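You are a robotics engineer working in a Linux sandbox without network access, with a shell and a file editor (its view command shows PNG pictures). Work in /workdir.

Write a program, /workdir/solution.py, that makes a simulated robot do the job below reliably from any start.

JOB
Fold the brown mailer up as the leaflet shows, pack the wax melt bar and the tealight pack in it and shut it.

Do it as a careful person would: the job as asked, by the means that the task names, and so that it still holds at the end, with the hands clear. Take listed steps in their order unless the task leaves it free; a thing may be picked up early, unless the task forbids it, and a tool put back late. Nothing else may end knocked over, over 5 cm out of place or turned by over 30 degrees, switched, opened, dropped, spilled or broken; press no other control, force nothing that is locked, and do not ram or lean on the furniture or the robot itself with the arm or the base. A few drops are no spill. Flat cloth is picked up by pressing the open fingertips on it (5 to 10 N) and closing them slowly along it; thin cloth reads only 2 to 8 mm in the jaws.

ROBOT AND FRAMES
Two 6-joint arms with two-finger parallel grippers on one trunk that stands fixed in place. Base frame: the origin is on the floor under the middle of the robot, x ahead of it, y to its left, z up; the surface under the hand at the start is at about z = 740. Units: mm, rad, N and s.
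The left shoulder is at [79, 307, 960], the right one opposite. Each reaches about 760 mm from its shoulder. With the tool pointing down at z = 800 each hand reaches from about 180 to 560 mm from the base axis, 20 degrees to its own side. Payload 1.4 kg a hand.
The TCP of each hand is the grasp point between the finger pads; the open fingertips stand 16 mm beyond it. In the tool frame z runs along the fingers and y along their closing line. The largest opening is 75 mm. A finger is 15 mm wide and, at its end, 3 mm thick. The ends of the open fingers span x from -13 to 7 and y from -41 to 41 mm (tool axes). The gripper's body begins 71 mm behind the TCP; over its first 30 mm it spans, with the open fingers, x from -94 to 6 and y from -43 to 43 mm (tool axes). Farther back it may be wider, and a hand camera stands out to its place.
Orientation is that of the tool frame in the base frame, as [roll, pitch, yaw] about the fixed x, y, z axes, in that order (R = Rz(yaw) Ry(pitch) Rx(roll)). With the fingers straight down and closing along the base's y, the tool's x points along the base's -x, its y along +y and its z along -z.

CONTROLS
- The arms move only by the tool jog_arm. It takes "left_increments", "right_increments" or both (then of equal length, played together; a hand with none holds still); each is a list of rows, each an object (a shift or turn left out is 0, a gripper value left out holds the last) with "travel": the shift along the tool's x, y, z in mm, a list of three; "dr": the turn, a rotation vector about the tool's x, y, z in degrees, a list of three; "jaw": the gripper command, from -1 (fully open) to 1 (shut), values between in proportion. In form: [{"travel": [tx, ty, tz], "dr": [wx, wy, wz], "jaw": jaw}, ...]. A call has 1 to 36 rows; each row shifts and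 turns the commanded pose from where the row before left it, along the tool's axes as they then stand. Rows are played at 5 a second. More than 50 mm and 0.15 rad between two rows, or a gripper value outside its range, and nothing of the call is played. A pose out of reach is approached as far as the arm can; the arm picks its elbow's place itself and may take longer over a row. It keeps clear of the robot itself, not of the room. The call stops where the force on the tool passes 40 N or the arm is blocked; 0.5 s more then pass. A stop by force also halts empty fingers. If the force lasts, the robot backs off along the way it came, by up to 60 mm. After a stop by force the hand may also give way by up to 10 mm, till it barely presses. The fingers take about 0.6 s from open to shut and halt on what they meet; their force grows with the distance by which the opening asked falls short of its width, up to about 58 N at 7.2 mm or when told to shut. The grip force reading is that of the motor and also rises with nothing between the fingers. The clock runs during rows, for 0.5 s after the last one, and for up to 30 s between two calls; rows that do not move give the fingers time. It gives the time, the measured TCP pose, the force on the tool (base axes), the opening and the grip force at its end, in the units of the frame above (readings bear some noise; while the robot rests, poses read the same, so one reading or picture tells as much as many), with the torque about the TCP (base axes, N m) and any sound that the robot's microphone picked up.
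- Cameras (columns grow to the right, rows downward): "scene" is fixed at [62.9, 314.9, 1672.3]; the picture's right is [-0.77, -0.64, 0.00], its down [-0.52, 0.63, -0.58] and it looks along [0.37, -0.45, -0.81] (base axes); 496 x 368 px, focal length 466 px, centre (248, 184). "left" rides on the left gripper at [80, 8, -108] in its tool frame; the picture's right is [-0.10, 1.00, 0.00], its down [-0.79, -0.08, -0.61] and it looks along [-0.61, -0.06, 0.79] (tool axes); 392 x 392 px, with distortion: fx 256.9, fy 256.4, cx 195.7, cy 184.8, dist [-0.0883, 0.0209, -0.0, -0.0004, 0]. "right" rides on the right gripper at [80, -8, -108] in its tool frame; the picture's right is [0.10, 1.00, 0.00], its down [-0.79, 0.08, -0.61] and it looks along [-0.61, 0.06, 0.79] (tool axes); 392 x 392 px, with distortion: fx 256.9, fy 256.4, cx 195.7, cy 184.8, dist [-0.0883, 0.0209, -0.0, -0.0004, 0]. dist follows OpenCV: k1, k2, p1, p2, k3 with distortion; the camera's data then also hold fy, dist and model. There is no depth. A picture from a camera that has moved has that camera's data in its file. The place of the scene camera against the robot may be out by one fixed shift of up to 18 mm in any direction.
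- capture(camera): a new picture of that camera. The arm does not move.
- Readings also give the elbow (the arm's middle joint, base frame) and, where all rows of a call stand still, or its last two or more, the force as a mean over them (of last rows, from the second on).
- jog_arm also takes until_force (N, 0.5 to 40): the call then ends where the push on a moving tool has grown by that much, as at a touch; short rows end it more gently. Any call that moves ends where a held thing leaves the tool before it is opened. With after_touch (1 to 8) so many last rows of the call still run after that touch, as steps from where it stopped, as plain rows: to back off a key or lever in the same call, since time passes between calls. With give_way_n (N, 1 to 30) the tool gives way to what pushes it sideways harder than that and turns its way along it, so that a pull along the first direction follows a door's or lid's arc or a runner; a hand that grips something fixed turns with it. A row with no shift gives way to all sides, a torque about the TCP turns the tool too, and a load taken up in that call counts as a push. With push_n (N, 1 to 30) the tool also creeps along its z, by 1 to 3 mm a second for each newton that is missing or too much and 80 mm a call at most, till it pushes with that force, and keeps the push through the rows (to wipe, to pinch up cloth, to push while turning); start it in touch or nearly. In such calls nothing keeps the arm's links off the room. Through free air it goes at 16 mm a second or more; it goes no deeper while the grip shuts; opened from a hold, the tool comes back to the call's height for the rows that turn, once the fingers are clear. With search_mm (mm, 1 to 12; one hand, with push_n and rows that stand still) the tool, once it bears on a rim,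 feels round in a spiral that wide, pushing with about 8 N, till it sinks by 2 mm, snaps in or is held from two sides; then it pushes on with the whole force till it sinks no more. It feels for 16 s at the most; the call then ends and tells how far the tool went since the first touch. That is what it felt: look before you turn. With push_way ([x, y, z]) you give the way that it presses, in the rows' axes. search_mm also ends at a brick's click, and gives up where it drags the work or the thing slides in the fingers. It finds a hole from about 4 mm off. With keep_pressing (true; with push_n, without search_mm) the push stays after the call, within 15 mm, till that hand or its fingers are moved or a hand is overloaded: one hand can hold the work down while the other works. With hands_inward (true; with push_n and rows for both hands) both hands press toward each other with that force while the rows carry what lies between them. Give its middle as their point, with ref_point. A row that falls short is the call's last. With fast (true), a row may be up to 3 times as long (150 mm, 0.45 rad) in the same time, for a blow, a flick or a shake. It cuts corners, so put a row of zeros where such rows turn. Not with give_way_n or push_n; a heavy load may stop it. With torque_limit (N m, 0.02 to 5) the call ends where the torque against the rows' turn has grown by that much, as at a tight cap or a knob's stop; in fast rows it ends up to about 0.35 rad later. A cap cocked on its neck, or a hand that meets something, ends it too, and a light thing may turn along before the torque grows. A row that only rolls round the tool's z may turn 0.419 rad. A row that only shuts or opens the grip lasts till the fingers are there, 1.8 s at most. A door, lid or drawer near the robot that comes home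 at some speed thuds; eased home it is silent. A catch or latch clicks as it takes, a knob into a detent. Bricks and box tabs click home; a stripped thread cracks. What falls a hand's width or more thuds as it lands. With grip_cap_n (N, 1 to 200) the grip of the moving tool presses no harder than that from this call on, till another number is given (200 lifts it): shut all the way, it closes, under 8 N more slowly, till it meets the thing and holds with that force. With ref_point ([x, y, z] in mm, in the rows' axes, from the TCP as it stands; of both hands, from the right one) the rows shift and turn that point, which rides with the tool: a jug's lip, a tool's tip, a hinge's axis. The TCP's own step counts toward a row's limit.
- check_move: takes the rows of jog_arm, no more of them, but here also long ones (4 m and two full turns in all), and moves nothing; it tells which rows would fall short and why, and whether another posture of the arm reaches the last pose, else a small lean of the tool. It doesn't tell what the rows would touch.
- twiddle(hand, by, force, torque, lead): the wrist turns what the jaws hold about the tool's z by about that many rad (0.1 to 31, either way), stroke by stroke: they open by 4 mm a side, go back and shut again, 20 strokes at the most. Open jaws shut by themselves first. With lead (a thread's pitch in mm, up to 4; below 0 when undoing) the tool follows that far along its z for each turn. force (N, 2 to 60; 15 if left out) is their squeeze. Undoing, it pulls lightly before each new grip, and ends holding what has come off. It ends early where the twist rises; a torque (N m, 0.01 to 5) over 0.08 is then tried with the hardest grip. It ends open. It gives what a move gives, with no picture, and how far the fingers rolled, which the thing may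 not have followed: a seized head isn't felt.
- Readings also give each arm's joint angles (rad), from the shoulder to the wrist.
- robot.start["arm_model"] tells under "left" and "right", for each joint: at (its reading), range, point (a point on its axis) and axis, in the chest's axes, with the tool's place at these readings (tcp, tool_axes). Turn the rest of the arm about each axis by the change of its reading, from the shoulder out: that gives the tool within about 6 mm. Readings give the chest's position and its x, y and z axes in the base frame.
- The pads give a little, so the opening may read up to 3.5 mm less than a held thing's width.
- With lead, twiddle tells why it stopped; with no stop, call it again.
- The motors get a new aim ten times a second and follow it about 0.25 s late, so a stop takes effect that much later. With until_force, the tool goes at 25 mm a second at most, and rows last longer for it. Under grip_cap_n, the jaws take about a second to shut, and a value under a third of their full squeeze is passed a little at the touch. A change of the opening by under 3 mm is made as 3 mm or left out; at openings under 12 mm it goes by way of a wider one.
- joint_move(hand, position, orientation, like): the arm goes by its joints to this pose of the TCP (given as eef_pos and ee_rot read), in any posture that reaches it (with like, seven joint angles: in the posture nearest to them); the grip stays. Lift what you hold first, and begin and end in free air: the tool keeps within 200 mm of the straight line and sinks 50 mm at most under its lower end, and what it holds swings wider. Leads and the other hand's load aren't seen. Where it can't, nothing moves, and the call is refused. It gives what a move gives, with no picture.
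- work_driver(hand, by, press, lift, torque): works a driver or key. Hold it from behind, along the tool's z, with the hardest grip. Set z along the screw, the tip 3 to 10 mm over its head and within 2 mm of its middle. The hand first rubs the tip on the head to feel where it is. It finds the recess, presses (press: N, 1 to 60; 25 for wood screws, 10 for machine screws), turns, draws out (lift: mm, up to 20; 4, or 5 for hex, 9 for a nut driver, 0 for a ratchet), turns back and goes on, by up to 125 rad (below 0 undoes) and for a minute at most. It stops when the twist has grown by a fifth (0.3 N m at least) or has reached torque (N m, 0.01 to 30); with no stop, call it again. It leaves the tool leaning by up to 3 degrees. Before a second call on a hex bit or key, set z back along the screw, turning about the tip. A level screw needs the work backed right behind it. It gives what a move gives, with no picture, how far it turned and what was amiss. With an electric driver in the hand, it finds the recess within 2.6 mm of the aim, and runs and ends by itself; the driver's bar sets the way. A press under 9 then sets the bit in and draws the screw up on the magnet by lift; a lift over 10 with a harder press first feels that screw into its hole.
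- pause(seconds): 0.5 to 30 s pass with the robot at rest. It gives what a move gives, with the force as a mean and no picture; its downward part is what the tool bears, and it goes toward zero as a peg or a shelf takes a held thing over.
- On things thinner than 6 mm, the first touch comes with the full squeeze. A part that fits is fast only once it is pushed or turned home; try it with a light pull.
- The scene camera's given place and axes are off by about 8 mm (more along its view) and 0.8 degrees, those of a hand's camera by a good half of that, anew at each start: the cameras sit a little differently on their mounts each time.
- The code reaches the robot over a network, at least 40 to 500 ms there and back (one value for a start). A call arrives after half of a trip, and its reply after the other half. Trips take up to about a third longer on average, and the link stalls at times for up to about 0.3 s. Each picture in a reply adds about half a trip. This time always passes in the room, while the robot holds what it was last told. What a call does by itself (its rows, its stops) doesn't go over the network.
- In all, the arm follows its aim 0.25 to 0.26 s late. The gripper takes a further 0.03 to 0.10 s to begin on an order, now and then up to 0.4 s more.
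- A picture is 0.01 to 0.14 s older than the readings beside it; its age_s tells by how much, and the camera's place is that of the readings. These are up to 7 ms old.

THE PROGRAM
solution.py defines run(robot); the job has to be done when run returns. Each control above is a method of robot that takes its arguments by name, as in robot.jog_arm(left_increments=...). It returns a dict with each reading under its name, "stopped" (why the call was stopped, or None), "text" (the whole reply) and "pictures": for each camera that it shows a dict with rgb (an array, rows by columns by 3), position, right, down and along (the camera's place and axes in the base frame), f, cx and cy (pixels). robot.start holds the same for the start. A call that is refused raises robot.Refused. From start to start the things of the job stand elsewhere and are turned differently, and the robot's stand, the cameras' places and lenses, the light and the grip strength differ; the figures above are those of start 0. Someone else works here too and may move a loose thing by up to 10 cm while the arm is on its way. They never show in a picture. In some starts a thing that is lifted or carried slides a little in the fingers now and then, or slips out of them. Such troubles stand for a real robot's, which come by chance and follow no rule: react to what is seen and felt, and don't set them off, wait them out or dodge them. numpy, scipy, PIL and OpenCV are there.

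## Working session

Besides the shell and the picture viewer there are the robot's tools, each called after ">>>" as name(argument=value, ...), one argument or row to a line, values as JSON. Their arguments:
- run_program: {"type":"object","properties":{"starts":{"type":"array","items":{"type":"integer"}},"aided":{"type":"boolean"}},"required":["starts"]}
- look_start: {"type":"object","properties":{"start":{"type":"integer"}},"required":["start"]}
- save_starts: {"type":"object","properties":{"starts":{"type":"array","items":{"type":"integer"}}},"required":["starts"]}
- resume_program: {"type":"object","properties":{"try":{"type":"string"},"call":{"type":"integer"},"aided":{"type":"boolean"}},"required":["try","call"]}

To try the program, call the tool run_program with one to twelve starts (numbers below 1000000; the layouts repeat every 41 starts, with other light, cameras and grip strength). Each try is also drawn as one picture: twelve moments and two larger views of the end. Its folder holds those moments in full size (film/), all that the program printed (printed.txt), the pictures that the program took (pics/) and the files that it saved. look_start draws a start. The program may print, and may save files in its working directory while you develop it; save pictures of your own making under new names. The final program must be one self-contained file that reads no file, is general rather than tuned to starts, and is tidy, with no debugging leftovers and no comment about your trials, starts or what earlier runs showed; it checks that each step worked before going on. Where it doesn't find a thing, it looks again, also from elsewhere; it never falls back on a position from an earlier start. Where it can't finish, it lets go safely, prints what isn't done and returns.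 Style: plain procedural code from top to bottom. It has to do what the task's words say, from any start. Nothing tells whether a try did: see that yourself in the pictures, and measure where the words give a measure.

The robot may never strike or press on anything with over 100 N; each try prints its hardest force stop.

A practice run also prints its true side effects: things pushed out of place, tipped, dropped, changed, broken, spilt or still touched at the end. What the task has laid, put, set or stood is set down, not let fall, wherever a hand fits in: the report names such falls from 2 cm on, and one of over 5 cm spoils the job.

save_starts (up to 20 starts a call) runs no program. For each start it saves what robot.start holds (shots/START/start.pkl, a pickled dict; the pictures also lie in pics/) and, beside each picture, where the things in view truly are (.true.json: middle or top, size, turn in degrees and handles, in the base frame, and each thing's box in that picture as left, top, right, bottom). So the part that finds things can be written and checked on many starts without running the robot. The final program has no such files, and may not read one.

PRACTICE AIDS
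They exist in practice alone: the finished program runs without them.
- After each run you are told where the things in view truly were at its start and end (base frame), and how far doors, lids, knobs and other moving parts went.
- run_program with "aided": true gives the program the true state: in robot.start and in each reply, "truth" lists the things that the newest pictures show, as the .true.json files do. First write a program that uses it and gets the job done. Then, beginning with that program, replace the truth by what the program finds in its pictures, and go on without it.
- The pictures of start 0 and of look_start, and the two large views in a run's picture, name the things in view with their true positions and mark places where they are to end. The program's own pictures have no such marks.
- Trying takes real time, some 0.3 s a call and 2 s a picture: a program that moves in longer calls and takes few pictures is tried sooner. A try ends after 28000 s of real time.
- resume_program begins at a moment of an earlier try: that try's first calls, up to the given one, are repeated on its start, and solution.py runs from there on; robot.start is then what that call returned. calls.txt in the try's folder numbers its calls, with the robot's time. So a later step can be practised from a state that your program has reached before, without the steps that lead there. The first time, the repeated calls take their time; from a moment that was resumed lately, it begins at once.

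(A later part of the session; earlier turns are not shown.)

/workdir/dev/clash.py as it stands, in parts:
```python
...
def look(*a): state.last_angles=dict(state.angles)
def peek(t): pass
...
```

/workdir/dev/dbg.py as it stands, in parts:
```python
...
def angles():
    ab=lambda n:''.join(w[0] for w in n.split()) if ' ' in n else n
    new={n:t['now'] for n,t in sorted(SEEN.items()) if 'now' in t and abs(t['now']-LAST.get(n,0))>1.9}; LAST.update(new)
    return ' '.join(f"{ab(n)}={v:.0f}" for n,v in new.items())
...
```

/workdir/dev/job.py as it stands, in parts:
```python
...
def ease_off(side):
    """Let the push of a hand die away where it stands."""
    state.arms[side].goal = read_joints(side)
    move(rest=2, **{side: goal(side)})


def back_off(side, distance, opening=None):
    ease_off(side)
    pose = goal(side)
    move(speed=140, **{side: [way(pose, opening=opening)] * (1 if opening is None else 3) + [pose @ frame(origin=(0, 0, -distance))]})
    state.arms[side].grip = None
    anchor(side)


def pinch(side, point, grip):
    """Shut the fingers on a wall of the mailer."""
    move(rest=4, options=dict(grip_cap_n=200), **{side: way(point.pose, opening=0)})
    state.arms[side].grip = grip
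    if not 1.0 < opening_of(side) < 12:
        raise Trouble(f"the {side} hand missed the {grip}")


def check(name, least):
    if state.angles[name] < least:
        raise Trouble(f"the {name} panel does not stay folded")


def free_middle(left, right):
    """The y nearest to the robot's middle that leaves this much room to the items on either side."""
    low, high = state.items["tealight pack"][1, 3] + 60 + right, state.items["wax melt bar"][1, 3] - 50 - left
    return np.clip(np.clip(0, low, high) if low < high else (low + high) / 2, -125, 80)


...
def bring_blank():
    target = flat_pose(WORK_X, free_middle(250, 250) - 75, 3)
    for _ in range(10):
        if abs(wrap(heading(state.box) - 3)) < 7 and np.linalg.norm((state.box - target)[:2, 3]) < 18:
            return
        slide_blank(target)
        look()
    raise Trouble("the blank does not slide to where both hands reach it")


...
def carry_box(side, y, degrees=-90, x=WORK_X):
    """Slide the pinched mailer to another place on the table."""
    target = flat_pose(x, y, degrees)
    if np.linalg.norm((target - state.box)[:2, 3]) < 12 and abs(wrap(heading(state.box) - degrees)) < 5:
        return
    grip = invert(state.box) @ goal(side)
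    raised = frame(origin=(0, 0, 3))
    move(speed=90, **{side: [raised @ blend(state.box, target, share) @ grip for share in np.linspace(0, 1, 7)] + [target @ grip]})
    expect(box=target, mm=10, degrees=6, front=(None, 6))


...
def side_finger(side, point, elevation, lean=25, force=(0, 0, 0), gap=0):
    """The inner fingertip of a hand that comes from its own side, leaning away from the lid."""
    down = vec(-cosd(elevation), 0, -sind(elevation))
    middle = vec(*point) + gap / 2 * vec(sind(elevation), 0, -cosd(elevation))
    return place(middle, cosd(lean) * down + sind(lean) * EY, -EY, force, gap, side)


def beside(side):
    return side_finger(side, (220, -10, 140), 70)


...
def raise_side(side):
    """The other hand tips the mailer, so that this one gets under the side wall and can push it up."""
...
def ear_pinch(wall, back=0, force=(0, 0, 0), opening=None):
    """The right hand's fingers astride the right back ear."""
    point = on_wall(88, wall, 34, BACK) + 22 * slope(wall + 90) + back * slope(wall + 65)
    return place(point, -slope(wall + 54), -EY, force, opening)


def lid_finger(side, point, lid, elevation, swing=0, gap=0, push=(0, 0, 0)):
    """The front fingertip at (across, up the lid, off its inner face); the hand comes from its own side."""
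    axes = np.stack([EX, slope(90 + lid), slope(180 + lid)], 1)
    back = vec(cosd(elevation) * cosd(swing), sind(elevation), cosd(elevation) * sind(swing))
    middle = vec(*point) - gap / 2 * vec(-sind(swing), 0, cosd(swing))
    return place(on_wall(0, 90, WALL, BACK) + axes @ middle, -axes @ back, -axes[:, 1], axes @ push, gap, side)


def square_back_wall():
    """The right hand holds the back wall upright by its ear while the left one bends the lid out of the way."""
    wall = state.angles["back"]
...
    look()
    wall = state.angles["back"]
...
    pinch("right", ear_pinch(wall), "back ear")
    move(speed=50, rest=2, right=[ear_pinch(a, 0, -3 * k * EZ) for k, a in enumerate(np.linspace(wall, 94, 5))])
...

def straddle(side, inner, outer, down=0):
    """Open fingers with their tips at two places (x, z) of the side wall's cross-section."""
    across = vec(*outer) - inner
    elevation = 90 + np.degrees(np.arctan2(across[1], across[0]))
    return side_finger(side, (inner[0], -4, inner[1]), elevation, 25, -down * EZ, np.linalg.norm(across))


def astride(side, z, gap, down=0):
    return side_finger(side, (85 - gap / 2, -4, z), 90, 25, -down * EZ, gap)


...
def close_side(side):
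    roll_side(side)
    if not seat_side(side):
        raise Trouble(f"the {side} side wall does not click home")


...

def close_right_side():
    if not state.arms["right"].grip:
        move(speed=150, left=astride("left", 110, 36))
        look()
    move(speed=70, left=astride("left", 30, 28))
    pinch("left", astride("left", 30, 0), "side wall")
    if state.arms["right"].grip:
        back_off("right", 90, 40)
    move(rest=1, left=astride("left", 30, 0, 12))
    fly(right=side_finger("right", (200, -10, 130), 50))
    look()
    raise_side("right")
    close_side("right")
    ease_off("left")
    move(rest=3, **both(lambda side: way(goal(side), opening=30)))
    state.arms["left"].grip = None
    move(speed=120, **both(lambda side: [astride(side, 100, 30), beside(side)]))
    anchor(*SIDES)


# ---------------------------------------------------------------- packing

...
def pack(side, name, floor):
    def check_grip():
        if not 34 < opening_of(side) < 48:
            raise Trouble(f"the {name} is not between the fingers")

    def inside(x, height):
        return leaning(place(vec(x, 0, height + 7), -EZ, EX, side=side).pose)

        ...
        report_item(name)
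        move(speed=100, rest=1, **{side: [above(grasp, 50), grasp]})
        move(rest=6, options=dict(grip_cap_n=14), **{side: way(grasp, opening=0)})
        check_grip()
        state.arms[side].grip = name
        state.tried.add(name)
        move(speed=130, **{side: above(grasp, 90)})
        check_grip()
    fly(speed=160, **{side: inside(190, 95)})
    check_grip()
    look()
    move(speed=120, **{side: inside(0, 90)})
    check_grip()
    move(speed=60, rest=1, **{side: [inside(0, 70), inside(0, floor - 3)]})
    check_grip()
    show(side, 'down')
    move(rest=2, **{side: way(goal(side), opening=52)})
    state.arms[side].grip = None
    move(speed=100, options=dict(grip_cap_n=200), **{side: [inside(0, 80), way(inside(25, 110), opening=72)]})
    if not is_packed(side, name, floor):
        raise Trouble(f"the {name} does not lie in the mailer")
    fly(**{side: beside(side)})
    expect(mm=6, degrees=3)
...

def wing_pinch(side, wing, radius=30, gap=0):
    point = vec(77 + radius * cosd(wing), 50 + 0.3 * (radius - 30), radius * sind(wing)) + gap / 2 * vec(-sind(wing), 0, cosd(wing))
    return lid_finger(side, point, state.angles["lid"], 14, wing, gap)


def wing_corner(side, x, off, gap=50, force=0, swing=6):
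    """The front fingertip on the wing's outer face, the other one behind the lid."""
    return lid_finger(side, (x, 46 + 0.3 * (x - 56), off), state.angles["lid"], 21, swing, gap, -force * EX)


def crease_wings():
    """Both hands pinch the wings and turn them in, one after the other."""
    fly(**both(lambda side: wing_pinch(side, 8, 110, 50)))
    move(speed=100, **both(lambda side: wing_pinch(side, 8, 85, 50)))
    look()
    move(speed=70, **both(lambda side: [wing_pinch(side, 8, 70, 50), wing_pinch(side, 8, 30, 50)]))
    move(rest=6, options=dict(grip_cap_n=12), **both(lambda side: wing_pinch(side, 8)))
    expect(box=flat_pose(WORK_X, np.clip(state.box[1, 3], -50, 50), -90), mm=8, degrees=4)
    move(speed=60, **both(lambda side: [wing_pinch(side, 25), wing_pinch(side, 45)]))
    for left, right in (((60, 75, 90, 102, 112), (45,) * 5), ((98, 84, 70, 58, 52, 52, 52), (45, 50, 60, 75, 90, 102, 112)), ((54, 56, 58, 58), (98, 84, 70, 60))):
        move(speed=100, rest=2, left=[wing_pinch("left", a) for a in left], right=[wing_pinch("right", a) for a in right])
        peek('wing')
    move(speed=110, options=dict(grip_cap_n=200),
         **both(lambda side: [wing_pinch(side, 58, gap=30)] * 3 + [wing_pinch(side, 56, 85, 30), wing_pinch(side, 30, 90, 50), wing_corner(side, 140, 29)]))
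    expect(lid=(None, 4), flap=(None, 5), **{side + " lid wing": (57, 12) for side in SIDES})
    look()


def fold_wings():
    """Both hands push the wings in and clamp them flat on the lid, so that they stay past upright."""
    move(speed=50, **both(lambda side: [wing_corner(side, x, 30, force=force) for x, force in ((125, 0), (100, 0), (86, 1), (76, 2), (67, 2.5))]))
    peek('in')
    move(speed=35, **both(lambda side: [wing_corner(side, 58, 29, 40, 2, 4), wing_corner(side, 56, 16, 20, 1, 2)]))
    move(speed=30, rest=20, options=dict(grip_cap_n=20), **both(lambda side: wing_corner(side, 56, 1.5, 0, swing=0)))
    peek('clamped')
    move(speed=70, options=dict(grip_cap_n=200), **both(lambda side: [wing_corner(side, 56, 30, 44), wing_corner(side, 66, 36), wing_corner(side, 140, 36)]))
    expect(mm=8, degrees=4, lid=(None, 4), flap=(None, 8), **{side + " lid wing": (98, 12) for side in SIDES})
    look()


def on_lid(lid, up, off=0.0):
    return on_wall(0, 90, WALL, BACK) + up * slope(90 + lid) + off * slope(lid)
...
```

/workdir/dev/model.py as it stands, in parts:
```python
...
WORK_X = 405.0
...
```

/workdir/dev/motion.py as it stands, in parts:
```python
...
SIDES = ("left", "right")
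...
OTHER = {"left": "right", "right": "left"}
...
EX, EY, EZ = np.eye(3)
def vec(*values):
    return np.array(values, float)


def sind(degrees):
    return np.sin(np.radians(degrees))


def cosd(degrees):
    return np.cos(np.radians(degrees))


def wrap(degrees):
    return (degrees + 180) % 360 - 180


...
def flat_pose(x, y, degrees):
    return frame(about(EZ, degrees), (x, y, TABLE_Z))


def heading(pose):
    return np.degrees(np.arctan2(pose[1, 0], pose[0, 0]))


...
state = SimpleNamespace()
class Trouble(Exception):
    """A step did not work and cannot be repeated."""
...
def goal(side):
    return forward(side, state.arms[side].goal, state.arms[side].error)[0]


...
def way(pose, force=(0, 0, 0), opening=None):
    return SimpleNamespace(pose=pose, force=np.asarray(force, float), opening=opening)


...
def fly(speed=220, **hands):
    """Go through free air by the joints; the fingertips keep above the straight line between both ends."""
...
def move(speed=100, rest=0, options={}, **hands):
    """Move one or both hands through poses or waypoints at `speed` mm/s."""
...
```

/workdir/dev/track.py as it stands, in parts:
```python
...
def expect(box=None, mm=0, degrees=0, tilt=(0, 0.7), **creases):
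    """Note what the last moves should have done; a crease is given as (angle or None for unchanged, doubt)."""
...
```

View /workdir/v/m.png

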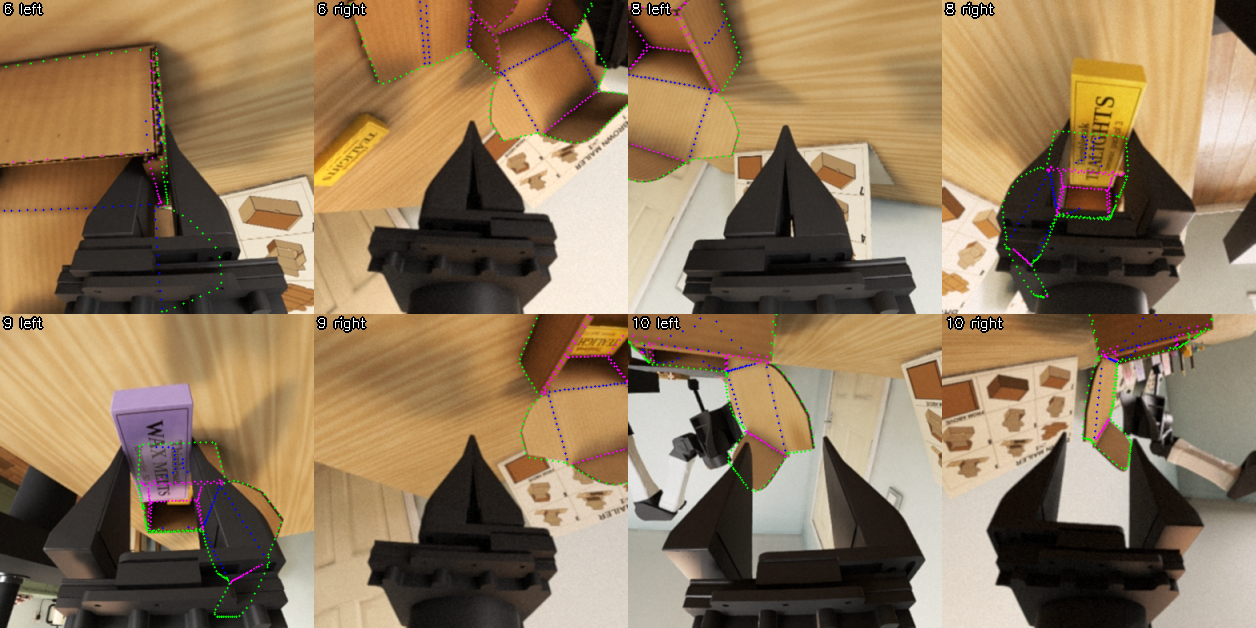

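```bash
cd /workdir/dev; python3 - <<'P'
j=open('job.py').read()
def rep(a,b,new):
    global j
    i=j.index(a); k=j.index(b,i) if b else len(j); j=j[:i]+new+j[k:]
rep("def square_back_wall():","def straddle(",'''def wing_pinch(side, wing, radius=30, gap=0, lid=None):
    """Fingers astride a wing of the lid that stands at this angle."""
    point = vec(77 + radius * cosd(wing), 50 + 0.3 * (radius - 30), radius * sind(wing)) + gap / 2 * vec(-sind(wing), 0, cosd(wing))
    return lid_finger(side, point, state.angles["back"] - 90 + state.angles["lid"] if lid is None else lid, 14, wing, gap)


def bend_lid_back():
    """The left hand twists the lid back by its wing, out of the way of the hands."""
    if state.angles["lid"] < -24:
        return
    move(speed=150, left=[wing_pinch("left", 0, 125, 50), wing_pinch("left", 0, 90, 50)])
    look()
    move(speed=80, left=[wing_pinch("left", 0, 70, 50), wing_pinch("left", 0, 24, 50)])
    pinch("left", wing_pinch("left", 0, 24), "wing")
    move(speed=70, rest=10, left=[wing_pinch("left", 0, 24, lid=a) for a in np.linspace(state.angles["lid"], -70, 6)])
    peek('lid back')
    move(speed=90, left=[wing_pinch("left", 0, 24, lid=a) for a in (-55, -40)])
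    back_off("left", 80, 40)
    move(speed=150, left=[side_finger("left", (240, 0, 120), 35), side_finger("left", (205, 0, 55), 35)])
    expect(mm=6, degrees=4, back=(85, 6), lid=(-36, 8))
    look()
    if state.angles["lid"] > -24:
        raise Trouble("the lid does not stay bent back")


def square_back_wall():
    """The right hand takes the back wall by its ear and holds it upright."""
    wall = state.angles["back"]
    move(speed=150, right=[ear_pinch(wall, 110, opening=40), ear_pinch(wall, 60)])
    look()
    wall = state.angles["back"]
    move(speed=60, rest=1, right=[ear_pinch(wall, 45), ear_pinch(wall)])
    pinch("right", ear_pinch(wall), "back ear")
    command = 88
    move(speed=50, rest=2, right=[ear_pinch(a, 0, -3 * k * EZ) for k, a in enumerate(np.linspace(wall, command, 5))])
    expect(mm=6, degrees=4, tilt=(1, 3), back=(87, 8), **{"right back ear": (88, 4)})
    look()
    check("back", 75)
    bend_lid_back()
    move(speed=150, left=side_finger("left", (205, 0, 55), 35))
    for _ in range(4):
        if abs(state.angles["back"] - 86.5) < 3:
            return
        command += np.clip(86.5 - state.angles["back"], -8, 8)
        move(speed=50, rest=2, right=ear_pinch(command, 0, -12 * EZ))
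        expect(mm=4, degrees=3, back=(86.5, 6))
        look()
    raise Trouble("the back wall cannot be held upright")


''')
i=j.rindex("def wing_pinch("); k=j.index("def wing_corner("); j=j[:i]+j[k:]
j=j.replace("return side_finger(side, (220, -10, 140), 70)","return side_finger(side, (190, -80, 150), 42, 10)")
j=j.replace('''    fly(speed=160, **{side: inside(190, 95)})
    check_grip()
    look()
    move(speed=120, **{side: inside(0, 90)})
    check_grip()
    move(speed=60, rest=1, **{side: [inside(0, 70), inside(0, floor - 3)]})
''','''    fly(speed=160, **{side: inside(190, 95)})
    check_grip()
    move(speed=120, **{side: inside(30, 95)})
    look()
    check_grip()
    move(speed=60, rest=1, **{side: [inside(0, 85), inside(0, 65), inside(0, floor - 1)]})
''')
rep("def close_right_side():","# ---------------------------------------------------------------- packing",'''def hold_side(side):
    """Take the mailer by a finished side wall."""
    if not state.arms[OTHER[side]].grip:
        move(speed=150, **{side: astride(side, 110, 36)})
        look()
    move(speed=70, **{side: astride(side, 30, 28)})
    pinch(side, astride(side, 30, 0), "side wall")


def close_right_side():
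    if "right outer" in state.locked:
        return
    hold_side("left")
    if state.arms["right"].grip:
        back_off("right", 90, 40)
    fly(right=side_finger("right", (200, -30, 140), 50))
    carry_box("left", free_middle(180, 250))
    move(rest=1, left=way(goal("left"), -12 * EZ))
    look()
    raise_side("right")
    close_side("right")
    move(speed=120, right=[astride("right", 100, 30), beside("right")])
    ease_off("left")
    centre_box()


def centre_box():
    """Bring the open box to where both hands reach all of it."""
    y = free_middle(180, 180)
    if not is_placed(flat_pose(WORK_X, y, -90), 20, 7):
        if not state.arms["left"].grip:
            hold_side("left")
        carry_box("left", y)
    if state.arms["left"].grip:
        back_off("left", 80, 34)
        fly(left=beside("left"))
        look()


''')
j=j.replace('''def free_middle(''','''def is_placed(target, mm, degrees):
    return np.linalg.norm((target - state.box)[:2, 3]) < mm and abs(wrap(heading(state.box) - heading(target))) < degrees


def free_middle(''').replace("if np.linalg.norm((target - state.box)[:2, 3]) < 12 and abs(wrap(heading(state.box) - degrees)) < 5:","if is_placed(target, 12, 5):").replace("if abs(wrap(heading(state.box) - 3)) < 7 and np.linalg.norm((state.box - target)[:2, 3]) < 18:","if is_placed(target, 18, 7):")
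j=j.replace('''one after the other."""
''','''one after the other."""
    if min(state.angles[side + " lid wing"] for side in SIDES) > 42:
        return
    look()
    centre_box()
''').replace('''    expect(lid=(None, 4), flap=(None, 5), **{side + " lid wing": (57, 12) for side in SIDES})
    look()
''','''    expect(lid=(None, 4), flap=(None, 5), **{side + " lid wing": (57, 12) for side in SIDES})
    look()
    for side in SIDES:
        check(side + " lid wing", 42)
''').replace('''**{side + " lid wing": (98, 12) for side in SIDES})
    look()
''','''**{side + " lid wing": (98, 12) for side in SIDES})
    look()
    for side in SIDES:
        check(side + " lid wing", 85)
''').replace("expect(box=target, mm=10, degrees=6, front=(None, 6))","expect(box=target, mm=10, degrees=6, front=(None, 3))")
open('job.py','w').write(j)
P
for m in -110 60; do python3 clash.py $m close pack | cut -c1-150 | grep -v 'finger-[lr] \(inner\|front ear\|back ear\|top\)'; done;  ./X 089_start12 raise_left_side
```

```text
close_left_side
   [513, 438]  r:body-flap 8@7/8
IK left miss 0 lean 0 [-0.05, 0.64, 1.7, 1.0, 0.25, -1.77]
IK left miss 0 lean 0 [0.04, 0.58, 1.86, 0.54, 0.25, -1.39]
   [513, 445, 420, 58]  l:finger-l lid wing 3@1/5
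IK left miss 0 lean 0 [0.19, 0.83, 1.59, 0.4, 0.23, -0.76]
IK left miss 0 lean 0 [0.18, 1.02, 1.28, 0.77, 0.18, -0.77]
IK left miss 0 lean 0 [0.17, 1.29, 0.84, 1.26, 0.14, -0.84]
IK left miss 0 lean 2 [0.16, 1.53, 0.48, 1.5, 0.1, -0.71]
   [513, 445, 421]  l:finger-l lid wing 0@5/32
IK left miss 0 lean 0 [0.17, 1.28, 0.86, 1.23, 0.14, -0.83]
IK left miss 0 lean 0 [0.18, 1.0, 1.31, 0.74, 0.19, -0.76]
IK left miss 0 lean 0 [0.18, 1.0, 1.31, 0.74, 0.19, -0.76]
IK left miss 0 lean 0 [0.18, 1.0, 1.31, 0.74, 0.19, -0.76]
IK left miss 0 lean 0 [0.18, 1.0, 1.31, 0.74, 0.19, -0.76]
IK left miss 0 lean 0 [0.18, 1.0, 1.31, 0.74, 0.19, -0.76]
IK left miss 0 lean 3 [0.01, 1.15, 0.96, 1.5, 0.23, -1.35]
   [513, 445, 424, 51]  l:finger-l lid wing 6@1/8
close_right_side
pack_tealights
   [638, 628]  r:finger-back 9@1/3
   [638, 630]  r:finger-lid 12@1/7
pack_wax
   [642, 628]  l:finger-lid 12@1/3
close_left_side
   [513, 438]  r:body-flap 8@7/8
IK left miss 0 lean 13 [-0.32, 0.76, 1.44, 1.5, 0.46, -2.02]
IK left miss 0 lean 11 [-0.24, 0.81, 1.43, 1.5, 0.43, -2.02]
   [513, 445, 420, 58]  l:finger-l lid wing 3@1/5
IK left miss 0 lean 6 [-0.08, 1.12, 1.09, 1.5, 0.29, -1.44]
IK left miss 0 lean 10 [-0.09, 1.21, 0.98, 1.5, 0.27, -1.18]
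IK left miss 0 lean 13 [-0.09, 1.3, 0.88, 1.5, 0.24, -0.93]
   [513, 445, 421]  l:finger-l lid wing 0@5/32
IK left miss 0 lean 10 [-0.09, 1.2, 0.98, 1.5, 0.27, -1.19]
IK left miss 0 lean 9 [-0.25, 1.01, 1.15, 1.5, 0.37, -1.47]
   [513, 445, 424, 51]  l:finger-l lid wing 2@1/8
close_right_side
pack_tealights
   [638, 628]  r:finger-back 9@1/3
   [638, 630]  r:finger-lid 12@1/7
pack_wax
   [642, 628]  l:finger-lid 12@1/3
resume 089_start12 call 189
```

```bash
cd /workdir/dev; ls -la; wc -l *.py; cat B X
```

```text
total 284
drwxr-xr-x 3 agent agent  4096 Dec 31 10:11 .
drwxr-xr-x 8 agent agent  4096 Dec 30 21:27 ..
-rwxr-xr-x 1 agent agent   217 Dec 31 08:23 B
-rwxr-xr-x 1 agent agent   177 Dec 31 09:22 X
-rwxr-xr-x 1 agent agent   518 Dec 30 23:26 b.sh
-rw-r--r-- 1 agent agent  4264 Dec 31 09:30 clash.py
-rw-r--r-- 1 agent agent  4426 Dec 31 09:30 dbg.py
-rw-r--r-- 1 agent agent   301 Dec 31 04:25 dry.py
-rw-r--r-- 1 agent agent     1 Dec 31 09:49 exp.py
-rw-r--r-- 1 agent agent    58 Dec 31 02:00 from.py
-rw-r--r-- 1 agent agent  1250 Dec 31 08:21 it.py
-rw-r--r-- 1 agent agent   865 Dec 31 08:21 it2.py
-rw-r--r-- 1 agent agent 33989 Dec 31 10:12 job.py
-rw-r--r-- 1 agent agent 28862 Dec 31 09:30 job_087.py
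-rw-r--r-- 1 agent agent  1632 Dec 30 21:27 kin.py
-rwxr-xr-x 1 agent agent   210 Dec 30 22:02 last.sh
-rw-r--r-- 1 agent agent  1636 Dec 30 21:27 lib0.py
-rw-r--r-- 1 agent agent   923 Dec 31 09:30 loop.py
-rw-r--r-- 1 agent agent  1279 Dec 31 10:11 lv.py
-rw-r--r-- 1 agent agent  4969 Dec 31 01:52 main.py
-rw-r--r-- 1 agent agent  2360 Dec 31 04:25 model.py
-rw-r--r-- 1 agent agent   824 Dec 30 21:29 mont.py
-rw-r--r-- 1 agent agent 13172 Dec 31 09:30 motion.py
-rw-r--r-- 1 agent agent   670 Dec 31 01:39 off.py
drwxr-xr-x 2 agent agent  4096 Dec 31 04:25 old
-rw-r--r-- 1 agent agent  1211 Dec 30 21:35 plot.py
-rw-r--r-- 1 agent agent  2691 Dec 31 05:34 pv.py
-rw-r--r-- 1 agent agent  2261 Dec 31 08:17 replay.py
-rw-r--r-- 1 agent agent 11422 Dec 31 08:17 see.py
-rw-r--r-- 1 agent agent 18104 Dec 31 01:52 steps.py
-rw-r--r-- 1 agent agent   972 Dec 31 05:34 t1.py
-rw-r--r-- 1 agent agent  2734 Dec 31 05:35 t2.py
-rw-r--r-- 1 agent agent   788 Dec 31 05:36 t3.py
-rw-r--r-- 1 agent agent  1692 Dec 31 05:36 t4.py
-rw-r--r-- 1 agent agent  1741 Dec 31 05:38 t5.py
-rw-r--r-- 1 agent agent   856 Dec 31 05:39 t6.py
-rw-r--r-- 1 agent agent 11735 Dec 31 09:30 track.py
-rw-r--r-- 1 agent agent   794 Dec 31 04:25 truth.py
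-rw-r--r-- 1 agent agent    58 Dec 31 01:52 upto.py
-rw-r--r-- 1 agent agent   797 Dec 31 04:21 v1.py
-rw-r--r-- 1 agent agent   539 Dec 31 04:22 v2.py
-rw-r--r-- 1 agent agent  1052 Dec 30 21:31 vis0.py
    73 clash.py
    77 dbg.py
     7 dry.py
     1 exp.py
     1 from.py
    21 it.py
     9 it2.py
   761 job.py
   609 job_087.py
    35 kin.py
    34 lib0.py
    17 loop.py
    22 lv.py
    89 main.py
    49 model.py
    17 mont.py
   322 motion.py
    14 off.py
    19 plot.py
    48 pv.py
    27 replay.py
   207 see.py
   374 steps.py
    16 t1.py
    49 t2.py
    17 t3.py
    27 t4.py
    22 t5.py
    15 t6.py
   234 track.py
    11 truth.py
     1 upto.py
    13 v1.py
     9 v2.py
    20 vis0.py
  3267 total
#!/bin/bash
cd /workdir/dev; ./b.sh "$@" motion.py model.py see.py track.py dbg.py job.py loop.py; python3 -m pyflakes ../solution.py 2>/dev/null | head; python3 -c "compile(open('../solution.py').read(),'s','exec')"
#!/bin/bash
cd /workdir/dev; ./b.sh -r "$1" "$2" motion.py model.py see.py track.py dbg.py job.py exp.py loop.py; python3 -c "compile(open('../solution.py').read(),'s','exec')"
```

```bash
cd /workdir/dev; cat motion.py model.py
```

```text
import re
from types import SimpleNamespace

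import cv2
import numpy as np
from scipy.spatial.transform import Rotation

# ---------------------------------------------------------------- geometry

SIDES = ("left", "right")
SIGN = {"left": -1, "right": 1}
OTHER = {"left": "right", "right": "left"}
TABLE_Z = 740.0
EX, EY, EZ = np.eye(3)


def vec(*values):
    return np.array(values, float)


def sind(degrees):
    return np.sin(np.radians(degrees))


def cosd(degrees):
    return np.cos(np.radians(degrees))


def wrap(degrees):
    return (degrees + 180) % 360 - 180


def unit(v):
    v = np.asarray(v, float)
    return v / np.linalg.norm(v)


def turn(rotvec):
    return cv2.Rodrigues(np.asarray(rotvec, float))[0]


def rotvec_of(matrix):
    return Rotation.from_matrix(matrix).as_rotvec()


def about(axis, degrees):
    return turn(unit(axis) * np.radians(degrees))


def frame(rotation=np.eye(3), origin=(0, 0, 0)):
    result = np.eye(4)
    result[:3, :3], result[:3, 3] = rotation, origin
    return result


def apply(transform, points):
    return np.asarray(points, float) @ transform[:3, :3].T + transform[:3, 3]


def invert(transform):
    return frame(transform[:3, :3].T, -transform[:3, :3].T @ transform[:3, 3])


def blend(a, b, share):
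    rotation = a[:3, :3] @ turn(share * rotvec_of(a[:3, :3].T @ b[:3, :3]))
    return frame(rotation, a[:3, 3] + share * (b[:3, 3] - a[:3, 3]))


def flat_pose(x, y, degrees):
    return frame(about(EZ, degrees), (x, y, TABLE_Z))


def heading(pose):
    return np.degrees(np.arctan2(pose[1, 0], pose[0, 0]))


def tool(point, along, edge):
    """Fingertip pose: fingers pointing `along`, their straight edge facing `edge`."""
    z = unit(along)
    x = unit(edge - z * (z @ edge))
    return frame(np.stack([x, np.cross(z, x), z], 1), point)


# ---------------------------------------------------------------- arms

JOINTS = [0, 1, 3, 4, 5, 6]
TIP = frame(origin=(0, 0, 16))
STIFFNESS = vec(80, 80, 80, 10, 10, 10)
LAG = np.radians([0.31, 1.08, 0.85, 1.0, 0.87, 0.8])
SAG = np.radians([0.0, 0.5, 0.5, 10.0, 13.0, 10.0])
ROW_MM, ROW_RAD = 46.0, 0.14
NO_ERROR = np.zeros(9)

state = SimpleNamespace()


class Trouble(Exception):
    """A step did not work and cannot be repeated."""


def set_up(robot):
    state.robot, state.reply, state.arms, state.clicks = robot, robot.start, {}, 0
    chest = vec(*robot.start["chest position"])
    for side in SIDES:
        model = robot.start["arm_model"][side]
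        home = frame(Rotation.from_matrix(np.array(model["tool_axes"]).T).as_matrix(), model["tcp"] + chest)
        arm = SimpleNamespace(
            at=np.array(model["at"])[JOINTS], limits=np.array(model["range"])[JOINTS],
            points=np.array(model["point"])[JOINTS] + chest,
            axes=np.array([unit(model["axis"][j]) for j in JOINTS]), home=home @ TIP,
            jaw=-1.0, error=NO_ERROR, lean=np.zeros(6), force=np.zeros(3), adrift=False, grip=None)
        state.arms[side] = arm
        arm.aim = read_tip(side)
        arm.goal = read_joints(side)


def forward(side, q, error=NO_ERROR):
    """Fingertip pose, Jacobian and joint places at the readings q; an arm's error is six angles and a shift."""
    arm = state.arms[side]
    rotation, shift, q = np.eye(3), error[6:], q + error[:6]
    points, axes = np.empty((6, 3)), np.empty((6, 3))
    for j in range(6):
        points[j], axes[j] = rotation @ arm.points[j] + shift, rotation @ arm.axes[j]
        rotation = rotation @ turn(arm.axes[j] * (q[j] - arm.at[j]))
        shift = points[j] - rotation @ arm.points[j]
    pose = frame(rotation, shift) @ arm.home
    return pose, np.vstack([np.cross(axes, pose[:3, 3] - points).T, axes.T]), points


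def inverse(side, pose, q, error=NO_ERROR, margin=0.035):
    """Joint angles for a fingertip pose; where it is out of reach the lean gives way, not the place."""
    low, high = state.arms[side].limits.T + [[margin], [-margin]]
    low = np.maximum(low, [-9, -9, 0.42, -9, -9, -9])
    weight = vec(1, 1, 1, 25, 25, 25)
    q = np.clip(q, low, high)
    for _ in range(60):
        now, jacobian, _ = forward(side, q, error)
        miss = np.r_[pose[:3, 3] - now[:3, 3], cv2.Rodrigues(pose[:3, :3] @ now[:3, :3].T)[0].ravel()]
        jacobian = jacobian * weight[:, None]
        for _ in range(3):
            step = np.linalg.solve(jacobian.T @ jacobian + 2.0 * np.eye(6), jacobian.T @ (miss * weight))
            stuck = ((q <= low) & (step < 0)) | ((q >= high) & (step > 0))
            if not stuck.any():
                break
            jacobian[:, stuck] = 0
        q = np.clip(q + step * min(1.0, 0.3 / (np.abs(step).max() + 1e-9)), low, high)
        if np.abs(step).max() < 1e-4:
            break
    return q, np.linalg.norm(miss[:3]), np.degrees(np.linalg.norm(miss[3:]))


def read_tip(side):
    rotation = Rotation.from_euler("xyz", state.reply[side + "_ee_rot"]).as_matrix()
    return frame(rotation, state.reply[side + "_eef_pos"]) @ TIP


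def read_joints(side):
    return inverse(side, read_tip(side), np.array(state.reply[side + "_joint angles"])[JOINTS], margin=-0.05)[0]


def tip(side):
    """Where the fingertips are, with the measured error of this arm taken out."""
    return forward(side, read_joints(side), state.arms[side].error)[0]


def goal(side):
    return forward(side, state.arms[side].goal, state.arms[side].error)[0]


def opening_of(side):
    return state.reply[side + "_opening"]


def jaw_for(opening):
    return float(np.clip(1 - opening / 37.5, -1, 1))


def way(pose, force=(0, 0, 0), opening=None):
    return SimpleNamespace(pose=pose, force=np.asarray(force, float), opening=opening)


def sag(side, q):
    """By how much each joint must be led to bear the part of the hand's weight that the motors miss."""
    pose, jacobian, points = forward(side, q)
    return SAG * np.cross(jacobian[3:].T, apply(pose, (-30, 0, -130)) - points)[:, 2] / 1000


def order_for(side, q, force=np.zeros(3)):
    """The aim that brings the joints to q: each is led by its friction and by the wanted force."""
    arm = state.arms[side]
    arm.lean = np.clip(arm.lean + (q - arm.goal) / np.radians(0.12), -1, 1)
    arm.goal, arm.force = q, force
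    torque = forward(side, q)[1][:3].T @ force / 1000
    order = q + LAG * arm.lean + sag(side, q) + torque / STIFFNESS
    return forward(side, np.clip(order, *(arm.limits.T + [[0.005], [-0.005]])))[0]


def plan_rows(side, ways, shares):
    """Rows that lead along straight lines through the waypoints."""
    arm = state.arms[side]
    rows, start, force = [], goal(side), arm.force
    for point, part in zip(ways, shares):
        for share in part:
            q, miss, lean = inverse(side, blend(start, point.pose, share), arm.goal, arm.error)
            rows.append((order_for(side, q, force + (point.force - force) * share), point.opening))
        if miss > 2 or lean > 6 or q[4] < 0.25: print('IK', side, 'miss %.0f lean %.0f' % (miss, lean), np.round(q, 2).tolist())
        start, force = point.pose, point.force
    return rows


def spread(span, speed, last):
    """Shares of a stretch at the ends of its rows; a last stretch slows down, so that the arm does not overshoot."""
    brake = [mm for mm in (12.0, 3.0) if last and mm < 0.6 * min(span, speed / 5)]
    cruise = 1 - max(brake, default=0) / max(span, 1e-6)
    count = max(1, int(np.ceil(cruise * span / (speed / 5) - 0.2)))
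    return list(np.linspace(0, cruise, count + 1)[1:]) + [1 - mm / span for mm in brake[1:]] + [1.0] * bool(brake)


def posture(side, pose):
    """Joint angles for a pose, found from the middle of the joints' ranges."""
    arm = state.arms[side]
    offset = pose[:3, 3] - arm.points[0]
    swing = np.arctan2(offset[1], offset[0]) * arm.axes[0, 2]
    found = [inverse(side, pose, vec(swing, 0.4, 1.7, 0.6, 1.3, roll), arm.error) for roll in (0, -1.4, 1.4)]
    return min(found, key=lambda result: round(result[1] + result[2]))


def fly(speed=220, **hands):
    """Go through free air by the joints; the fingertips keep above the straight line between both ends."""
    ends = {side: way(point) if isinstance(point, np.ndarray) else point for side, point in hands.items()}
    joints = {side: (state.arms[side].goal, posture(side, end.pose)[0]) for side, end in ends.items()}
    spans = [max(np.linalg.norm((ends[side].pose - goal(side))[:3, 3]), 170 * np.abs(b - a).max()) for side, (a, b) in joints.items()]
    shares = spread(max(spans), speed, True)
    rows = {side: [] for side in ends}
    for side, (a, b) in joints.items():
        first, last = forward(side, a)[0][:3, 3], forward(side, b)[0][:3, 3]
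        for share in shares:
            q = a + share * (b - a)
            pose = frame(forward(side, q)[0][:3, :3], first + share * (last - first))
            rows[side].append((order_for(side, inverse(side, pose, q)[0]), ends[side].opening))
    play(rows)
    anchor(*ends)


def anchor(*sides):
    """In free air: state the aims outright, since after a stop they are known only roughly."""
    for side in sides:
        arm = state.arms[side]
        if arm.adrift:
            pose, arm.adrift = arm.aim @ invert(TIP), False
            state.reply = state.robot.joint_move(hand=side, position=pose[:3, 3].tolist(), like=state.reply[side + "_joint angles"],
                                                 orientation=Rotation.from_matrix(pose[:3, :3]).as_euler("xyz").tolist())


def split_rows(rows):
    """The same rows of absolute aims, with long steps divided."""
    last, result = {side: state.arms[side].aim for side in rows}, {side: [] for side in rows}
    for row in zip(*rows.values()):
        steps = [TIP @ invert(last[side]) @ aim @ invert(TIP) for side, (aim, _) in zip(rows, row)]
        parts = 1 + int(max(max(np.linalg.norm(step[:3, 3]) / ROW_MM, np.linalg.norm(rotvec_of(step[:3, :3])) / ROW_RAD) for step in steps))
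        for side, (aim, opening) in zip(rows, row):
            result[side] += [(blend(last[side], aim, (part + 1) / parts), opening) for part in range(parts)]
            last[side] = aim
    return result


def increment(side, aim, opening):
    arm = state.arms[side]
    step = TIP @ invert(arm.aim) @ aim @ invert(TIP)
    arm.aim, arm.jaw = aim, arm.jaw if opening is None else jaw_for(opening)
    return {"travel": step[:3, 3].tolist(), "dr": np.degrees(rotvec_of(step[:3, :3])).tolist(), "jaw": arm.jaw}


def play(rows, **options):
    """Send rows of absolute fingertip aims. After a harmless stop both hands take up their aims again and go on."""
    stops = 0
    while any(rows.values()):
        rows = split_rows(rows)
        aims = {side: state.arms[side].aim for side in SIDES}
        state.reply = state.robot.jog_arm(**{side + "_increments": [increment(side, *row) for row in part[:36]]
                                             for side, part in rows.items()}, **options)
        state.clicks += "click" in state.reply["text"]
        fault = state.reply["stopped"] or next((line for line in state.reply["text"].splitlines() if "short" in line), None)
        count, done = len(next(iter(rows.values()))), 36
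        if fault:
            print("STOP", fault[:150])
            stops += 1
            for side in SIDES:
                state.arms[side].aim, state.arms[side].adrift = read_tip(side), True
            if stops > 3 or "blocked" in fault or "force" in fault:
                for side in SIDES:
                    state.arms[side].goal, state.arms[side].force = read_joints(side), np.zeros(3)
                raise Trouble("a move was stopped: " + fault)
            rows = {side: rows.get(side, [(aims[side], None)] * count) for side in SIDES}
            done = min(int(re.search(r"row (\d+)|$", fault).group(1) or 1), count - ("short" not in fault))
        rows = {side: part[done:] for side, part in rows.items()}


def move(speed=100, rest=0, options={}, **hands):
    """Move one or both hands through poses or waypoints at `speed` mm/s."""
    paths = {}
    for side, path in hands.items():
        path = path if isinstance(path, list) else [path]
        paths[side] = [way(point) if isinstance(point, np.ndarray) else point for point in path]
    length = max(len(path) for path in paths.values())
    spans = np.zeros(length)
    for side, path in paths.items():
        path += [path[-1]] * (length - len(path))
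        poses = [goal(side)] + [point.pose for point in path]
        for k, (a, b) in enumerate(zip(poses, poses[1:])):
            spans[k] = max(spans[k], np.linalg.norm(b[:3, 3] - a[:3, 3]), 200 * np.linalg.norm(rotvec_of(a[:3, :3].T @ b[:3, :3])))
    shares = [spread(span, speed, k == length - 1) for k, span in enumerate(spans)]
    rows = {side: plan_rows(side, path, shares) for side, path in paths.items()}
    play({side: part + [part[-1]] * rest for side, part in rows.items()}, **options)


def touch(side, pose, depth=5.0, height=12.0):
    """Set the fingertips down near `pose` and stay where they landed."""
    move(speed=120, **{side: frame(origin=(0, 0, height)) @ pose})
    move(speed=35, rest=1, **{side: frame(origin=(0, 0, -depth)) @ pose})
    state.arms[side].goal = read_joints(side)
    return tip(side)

# ---------------------------------------------------------------- the mailer

HALF_DEPTH, WALL, LID, FLAP = 51.5, 63.0, 99.6, 58.0
FLAP_TIP = HALF_DEPTH + WALL + LID + FLAP
FRONT, BACK = -1, 1
WORK_X = 405.0


def cut_panels():
    """Each panel's parent and its outline on the flat blank; the first two corners lie on its crease."""
    def symmetric(half):
        return [(-half[0][0], half[0][1])] + half + [(-x, y) for x, y in half[:0:-1]]

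    panels = {"base": (None, symmetric([(88.2, -51.5), (88.2, 51.5)])),
              "front": ("base", [(-x, -y) for x, y in symmetric([(84.9, 51.5), (84.9, 114.5), (12, 114.5), (8, 106), (0.1, 103)])]),
              "back": ("base", symmetric([(84.9, 51.5), (84.9, 114.5)])),
              "lid": ("back", symmetric([(77.1, 114.5), (77.1, 214.1)])),
              "flap": ("lid", symmetric([(72, 214.1), (72, 252), (66.5, 266.5), (52, 272)]))}
    ear = [(84.9, 113), (84.9, 55), (128, 55), (131.5, 59), (131.5, 97), (108, 111)]
    for side in SIDES:
        for name, parent, outline in (
                ("back ear", "back", ear), ("front ear", "front", [(x, -y) for x, y in ear[1::-1] + ear[:1:-1]]),
                ("outer", "base", [(88.2, 53), (88.2, -53), (151.3, -53), (151.3, 53)]),
                ("top", side + " outer", [(151.3, 51), (151.3, -51), (158.2, -51), (158.2, 51)]),
                ("inner", side + " top", [(158.2, 49), (158.2, -49), (219.3, -46), (219.3, 46)]),
                ("lid wing", "lid", [(77.1, 209), (77.1, 116), (90, 119), (105, 129), (120, 146), (130, 160), (130, 190)])):
            if side == "left":
                outline = [(-x, y) for x, y in outline[1::-1] + outline[:1:-1]]
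            panels[f"{side} {name}"] = (parent, outline)
    return {name: (parent, np.array([(x, y, 1.5) for x, y in outline])) for name, (parent, outline) in panels.items()}


PANELS = cut_panels()
HINGES = list(PANELS)[1:]


def fold(angles):
    """Where each panel is, in the mailer's frame, at these angles of the creases."""
    poses = {"base": np.eye(4)}
    for name in HINGES:
        parent, outline = PANELS[name]
        rotation = about(outline[1] - outline[0], angles[name])
        poses[name] = poses[parent] @ frame(rotation, outline[0] - rotation @ outline[0])
    return poses


def corner(name, point):
    return apply(fold(state.angles)[name], (*point, 1.5))
```

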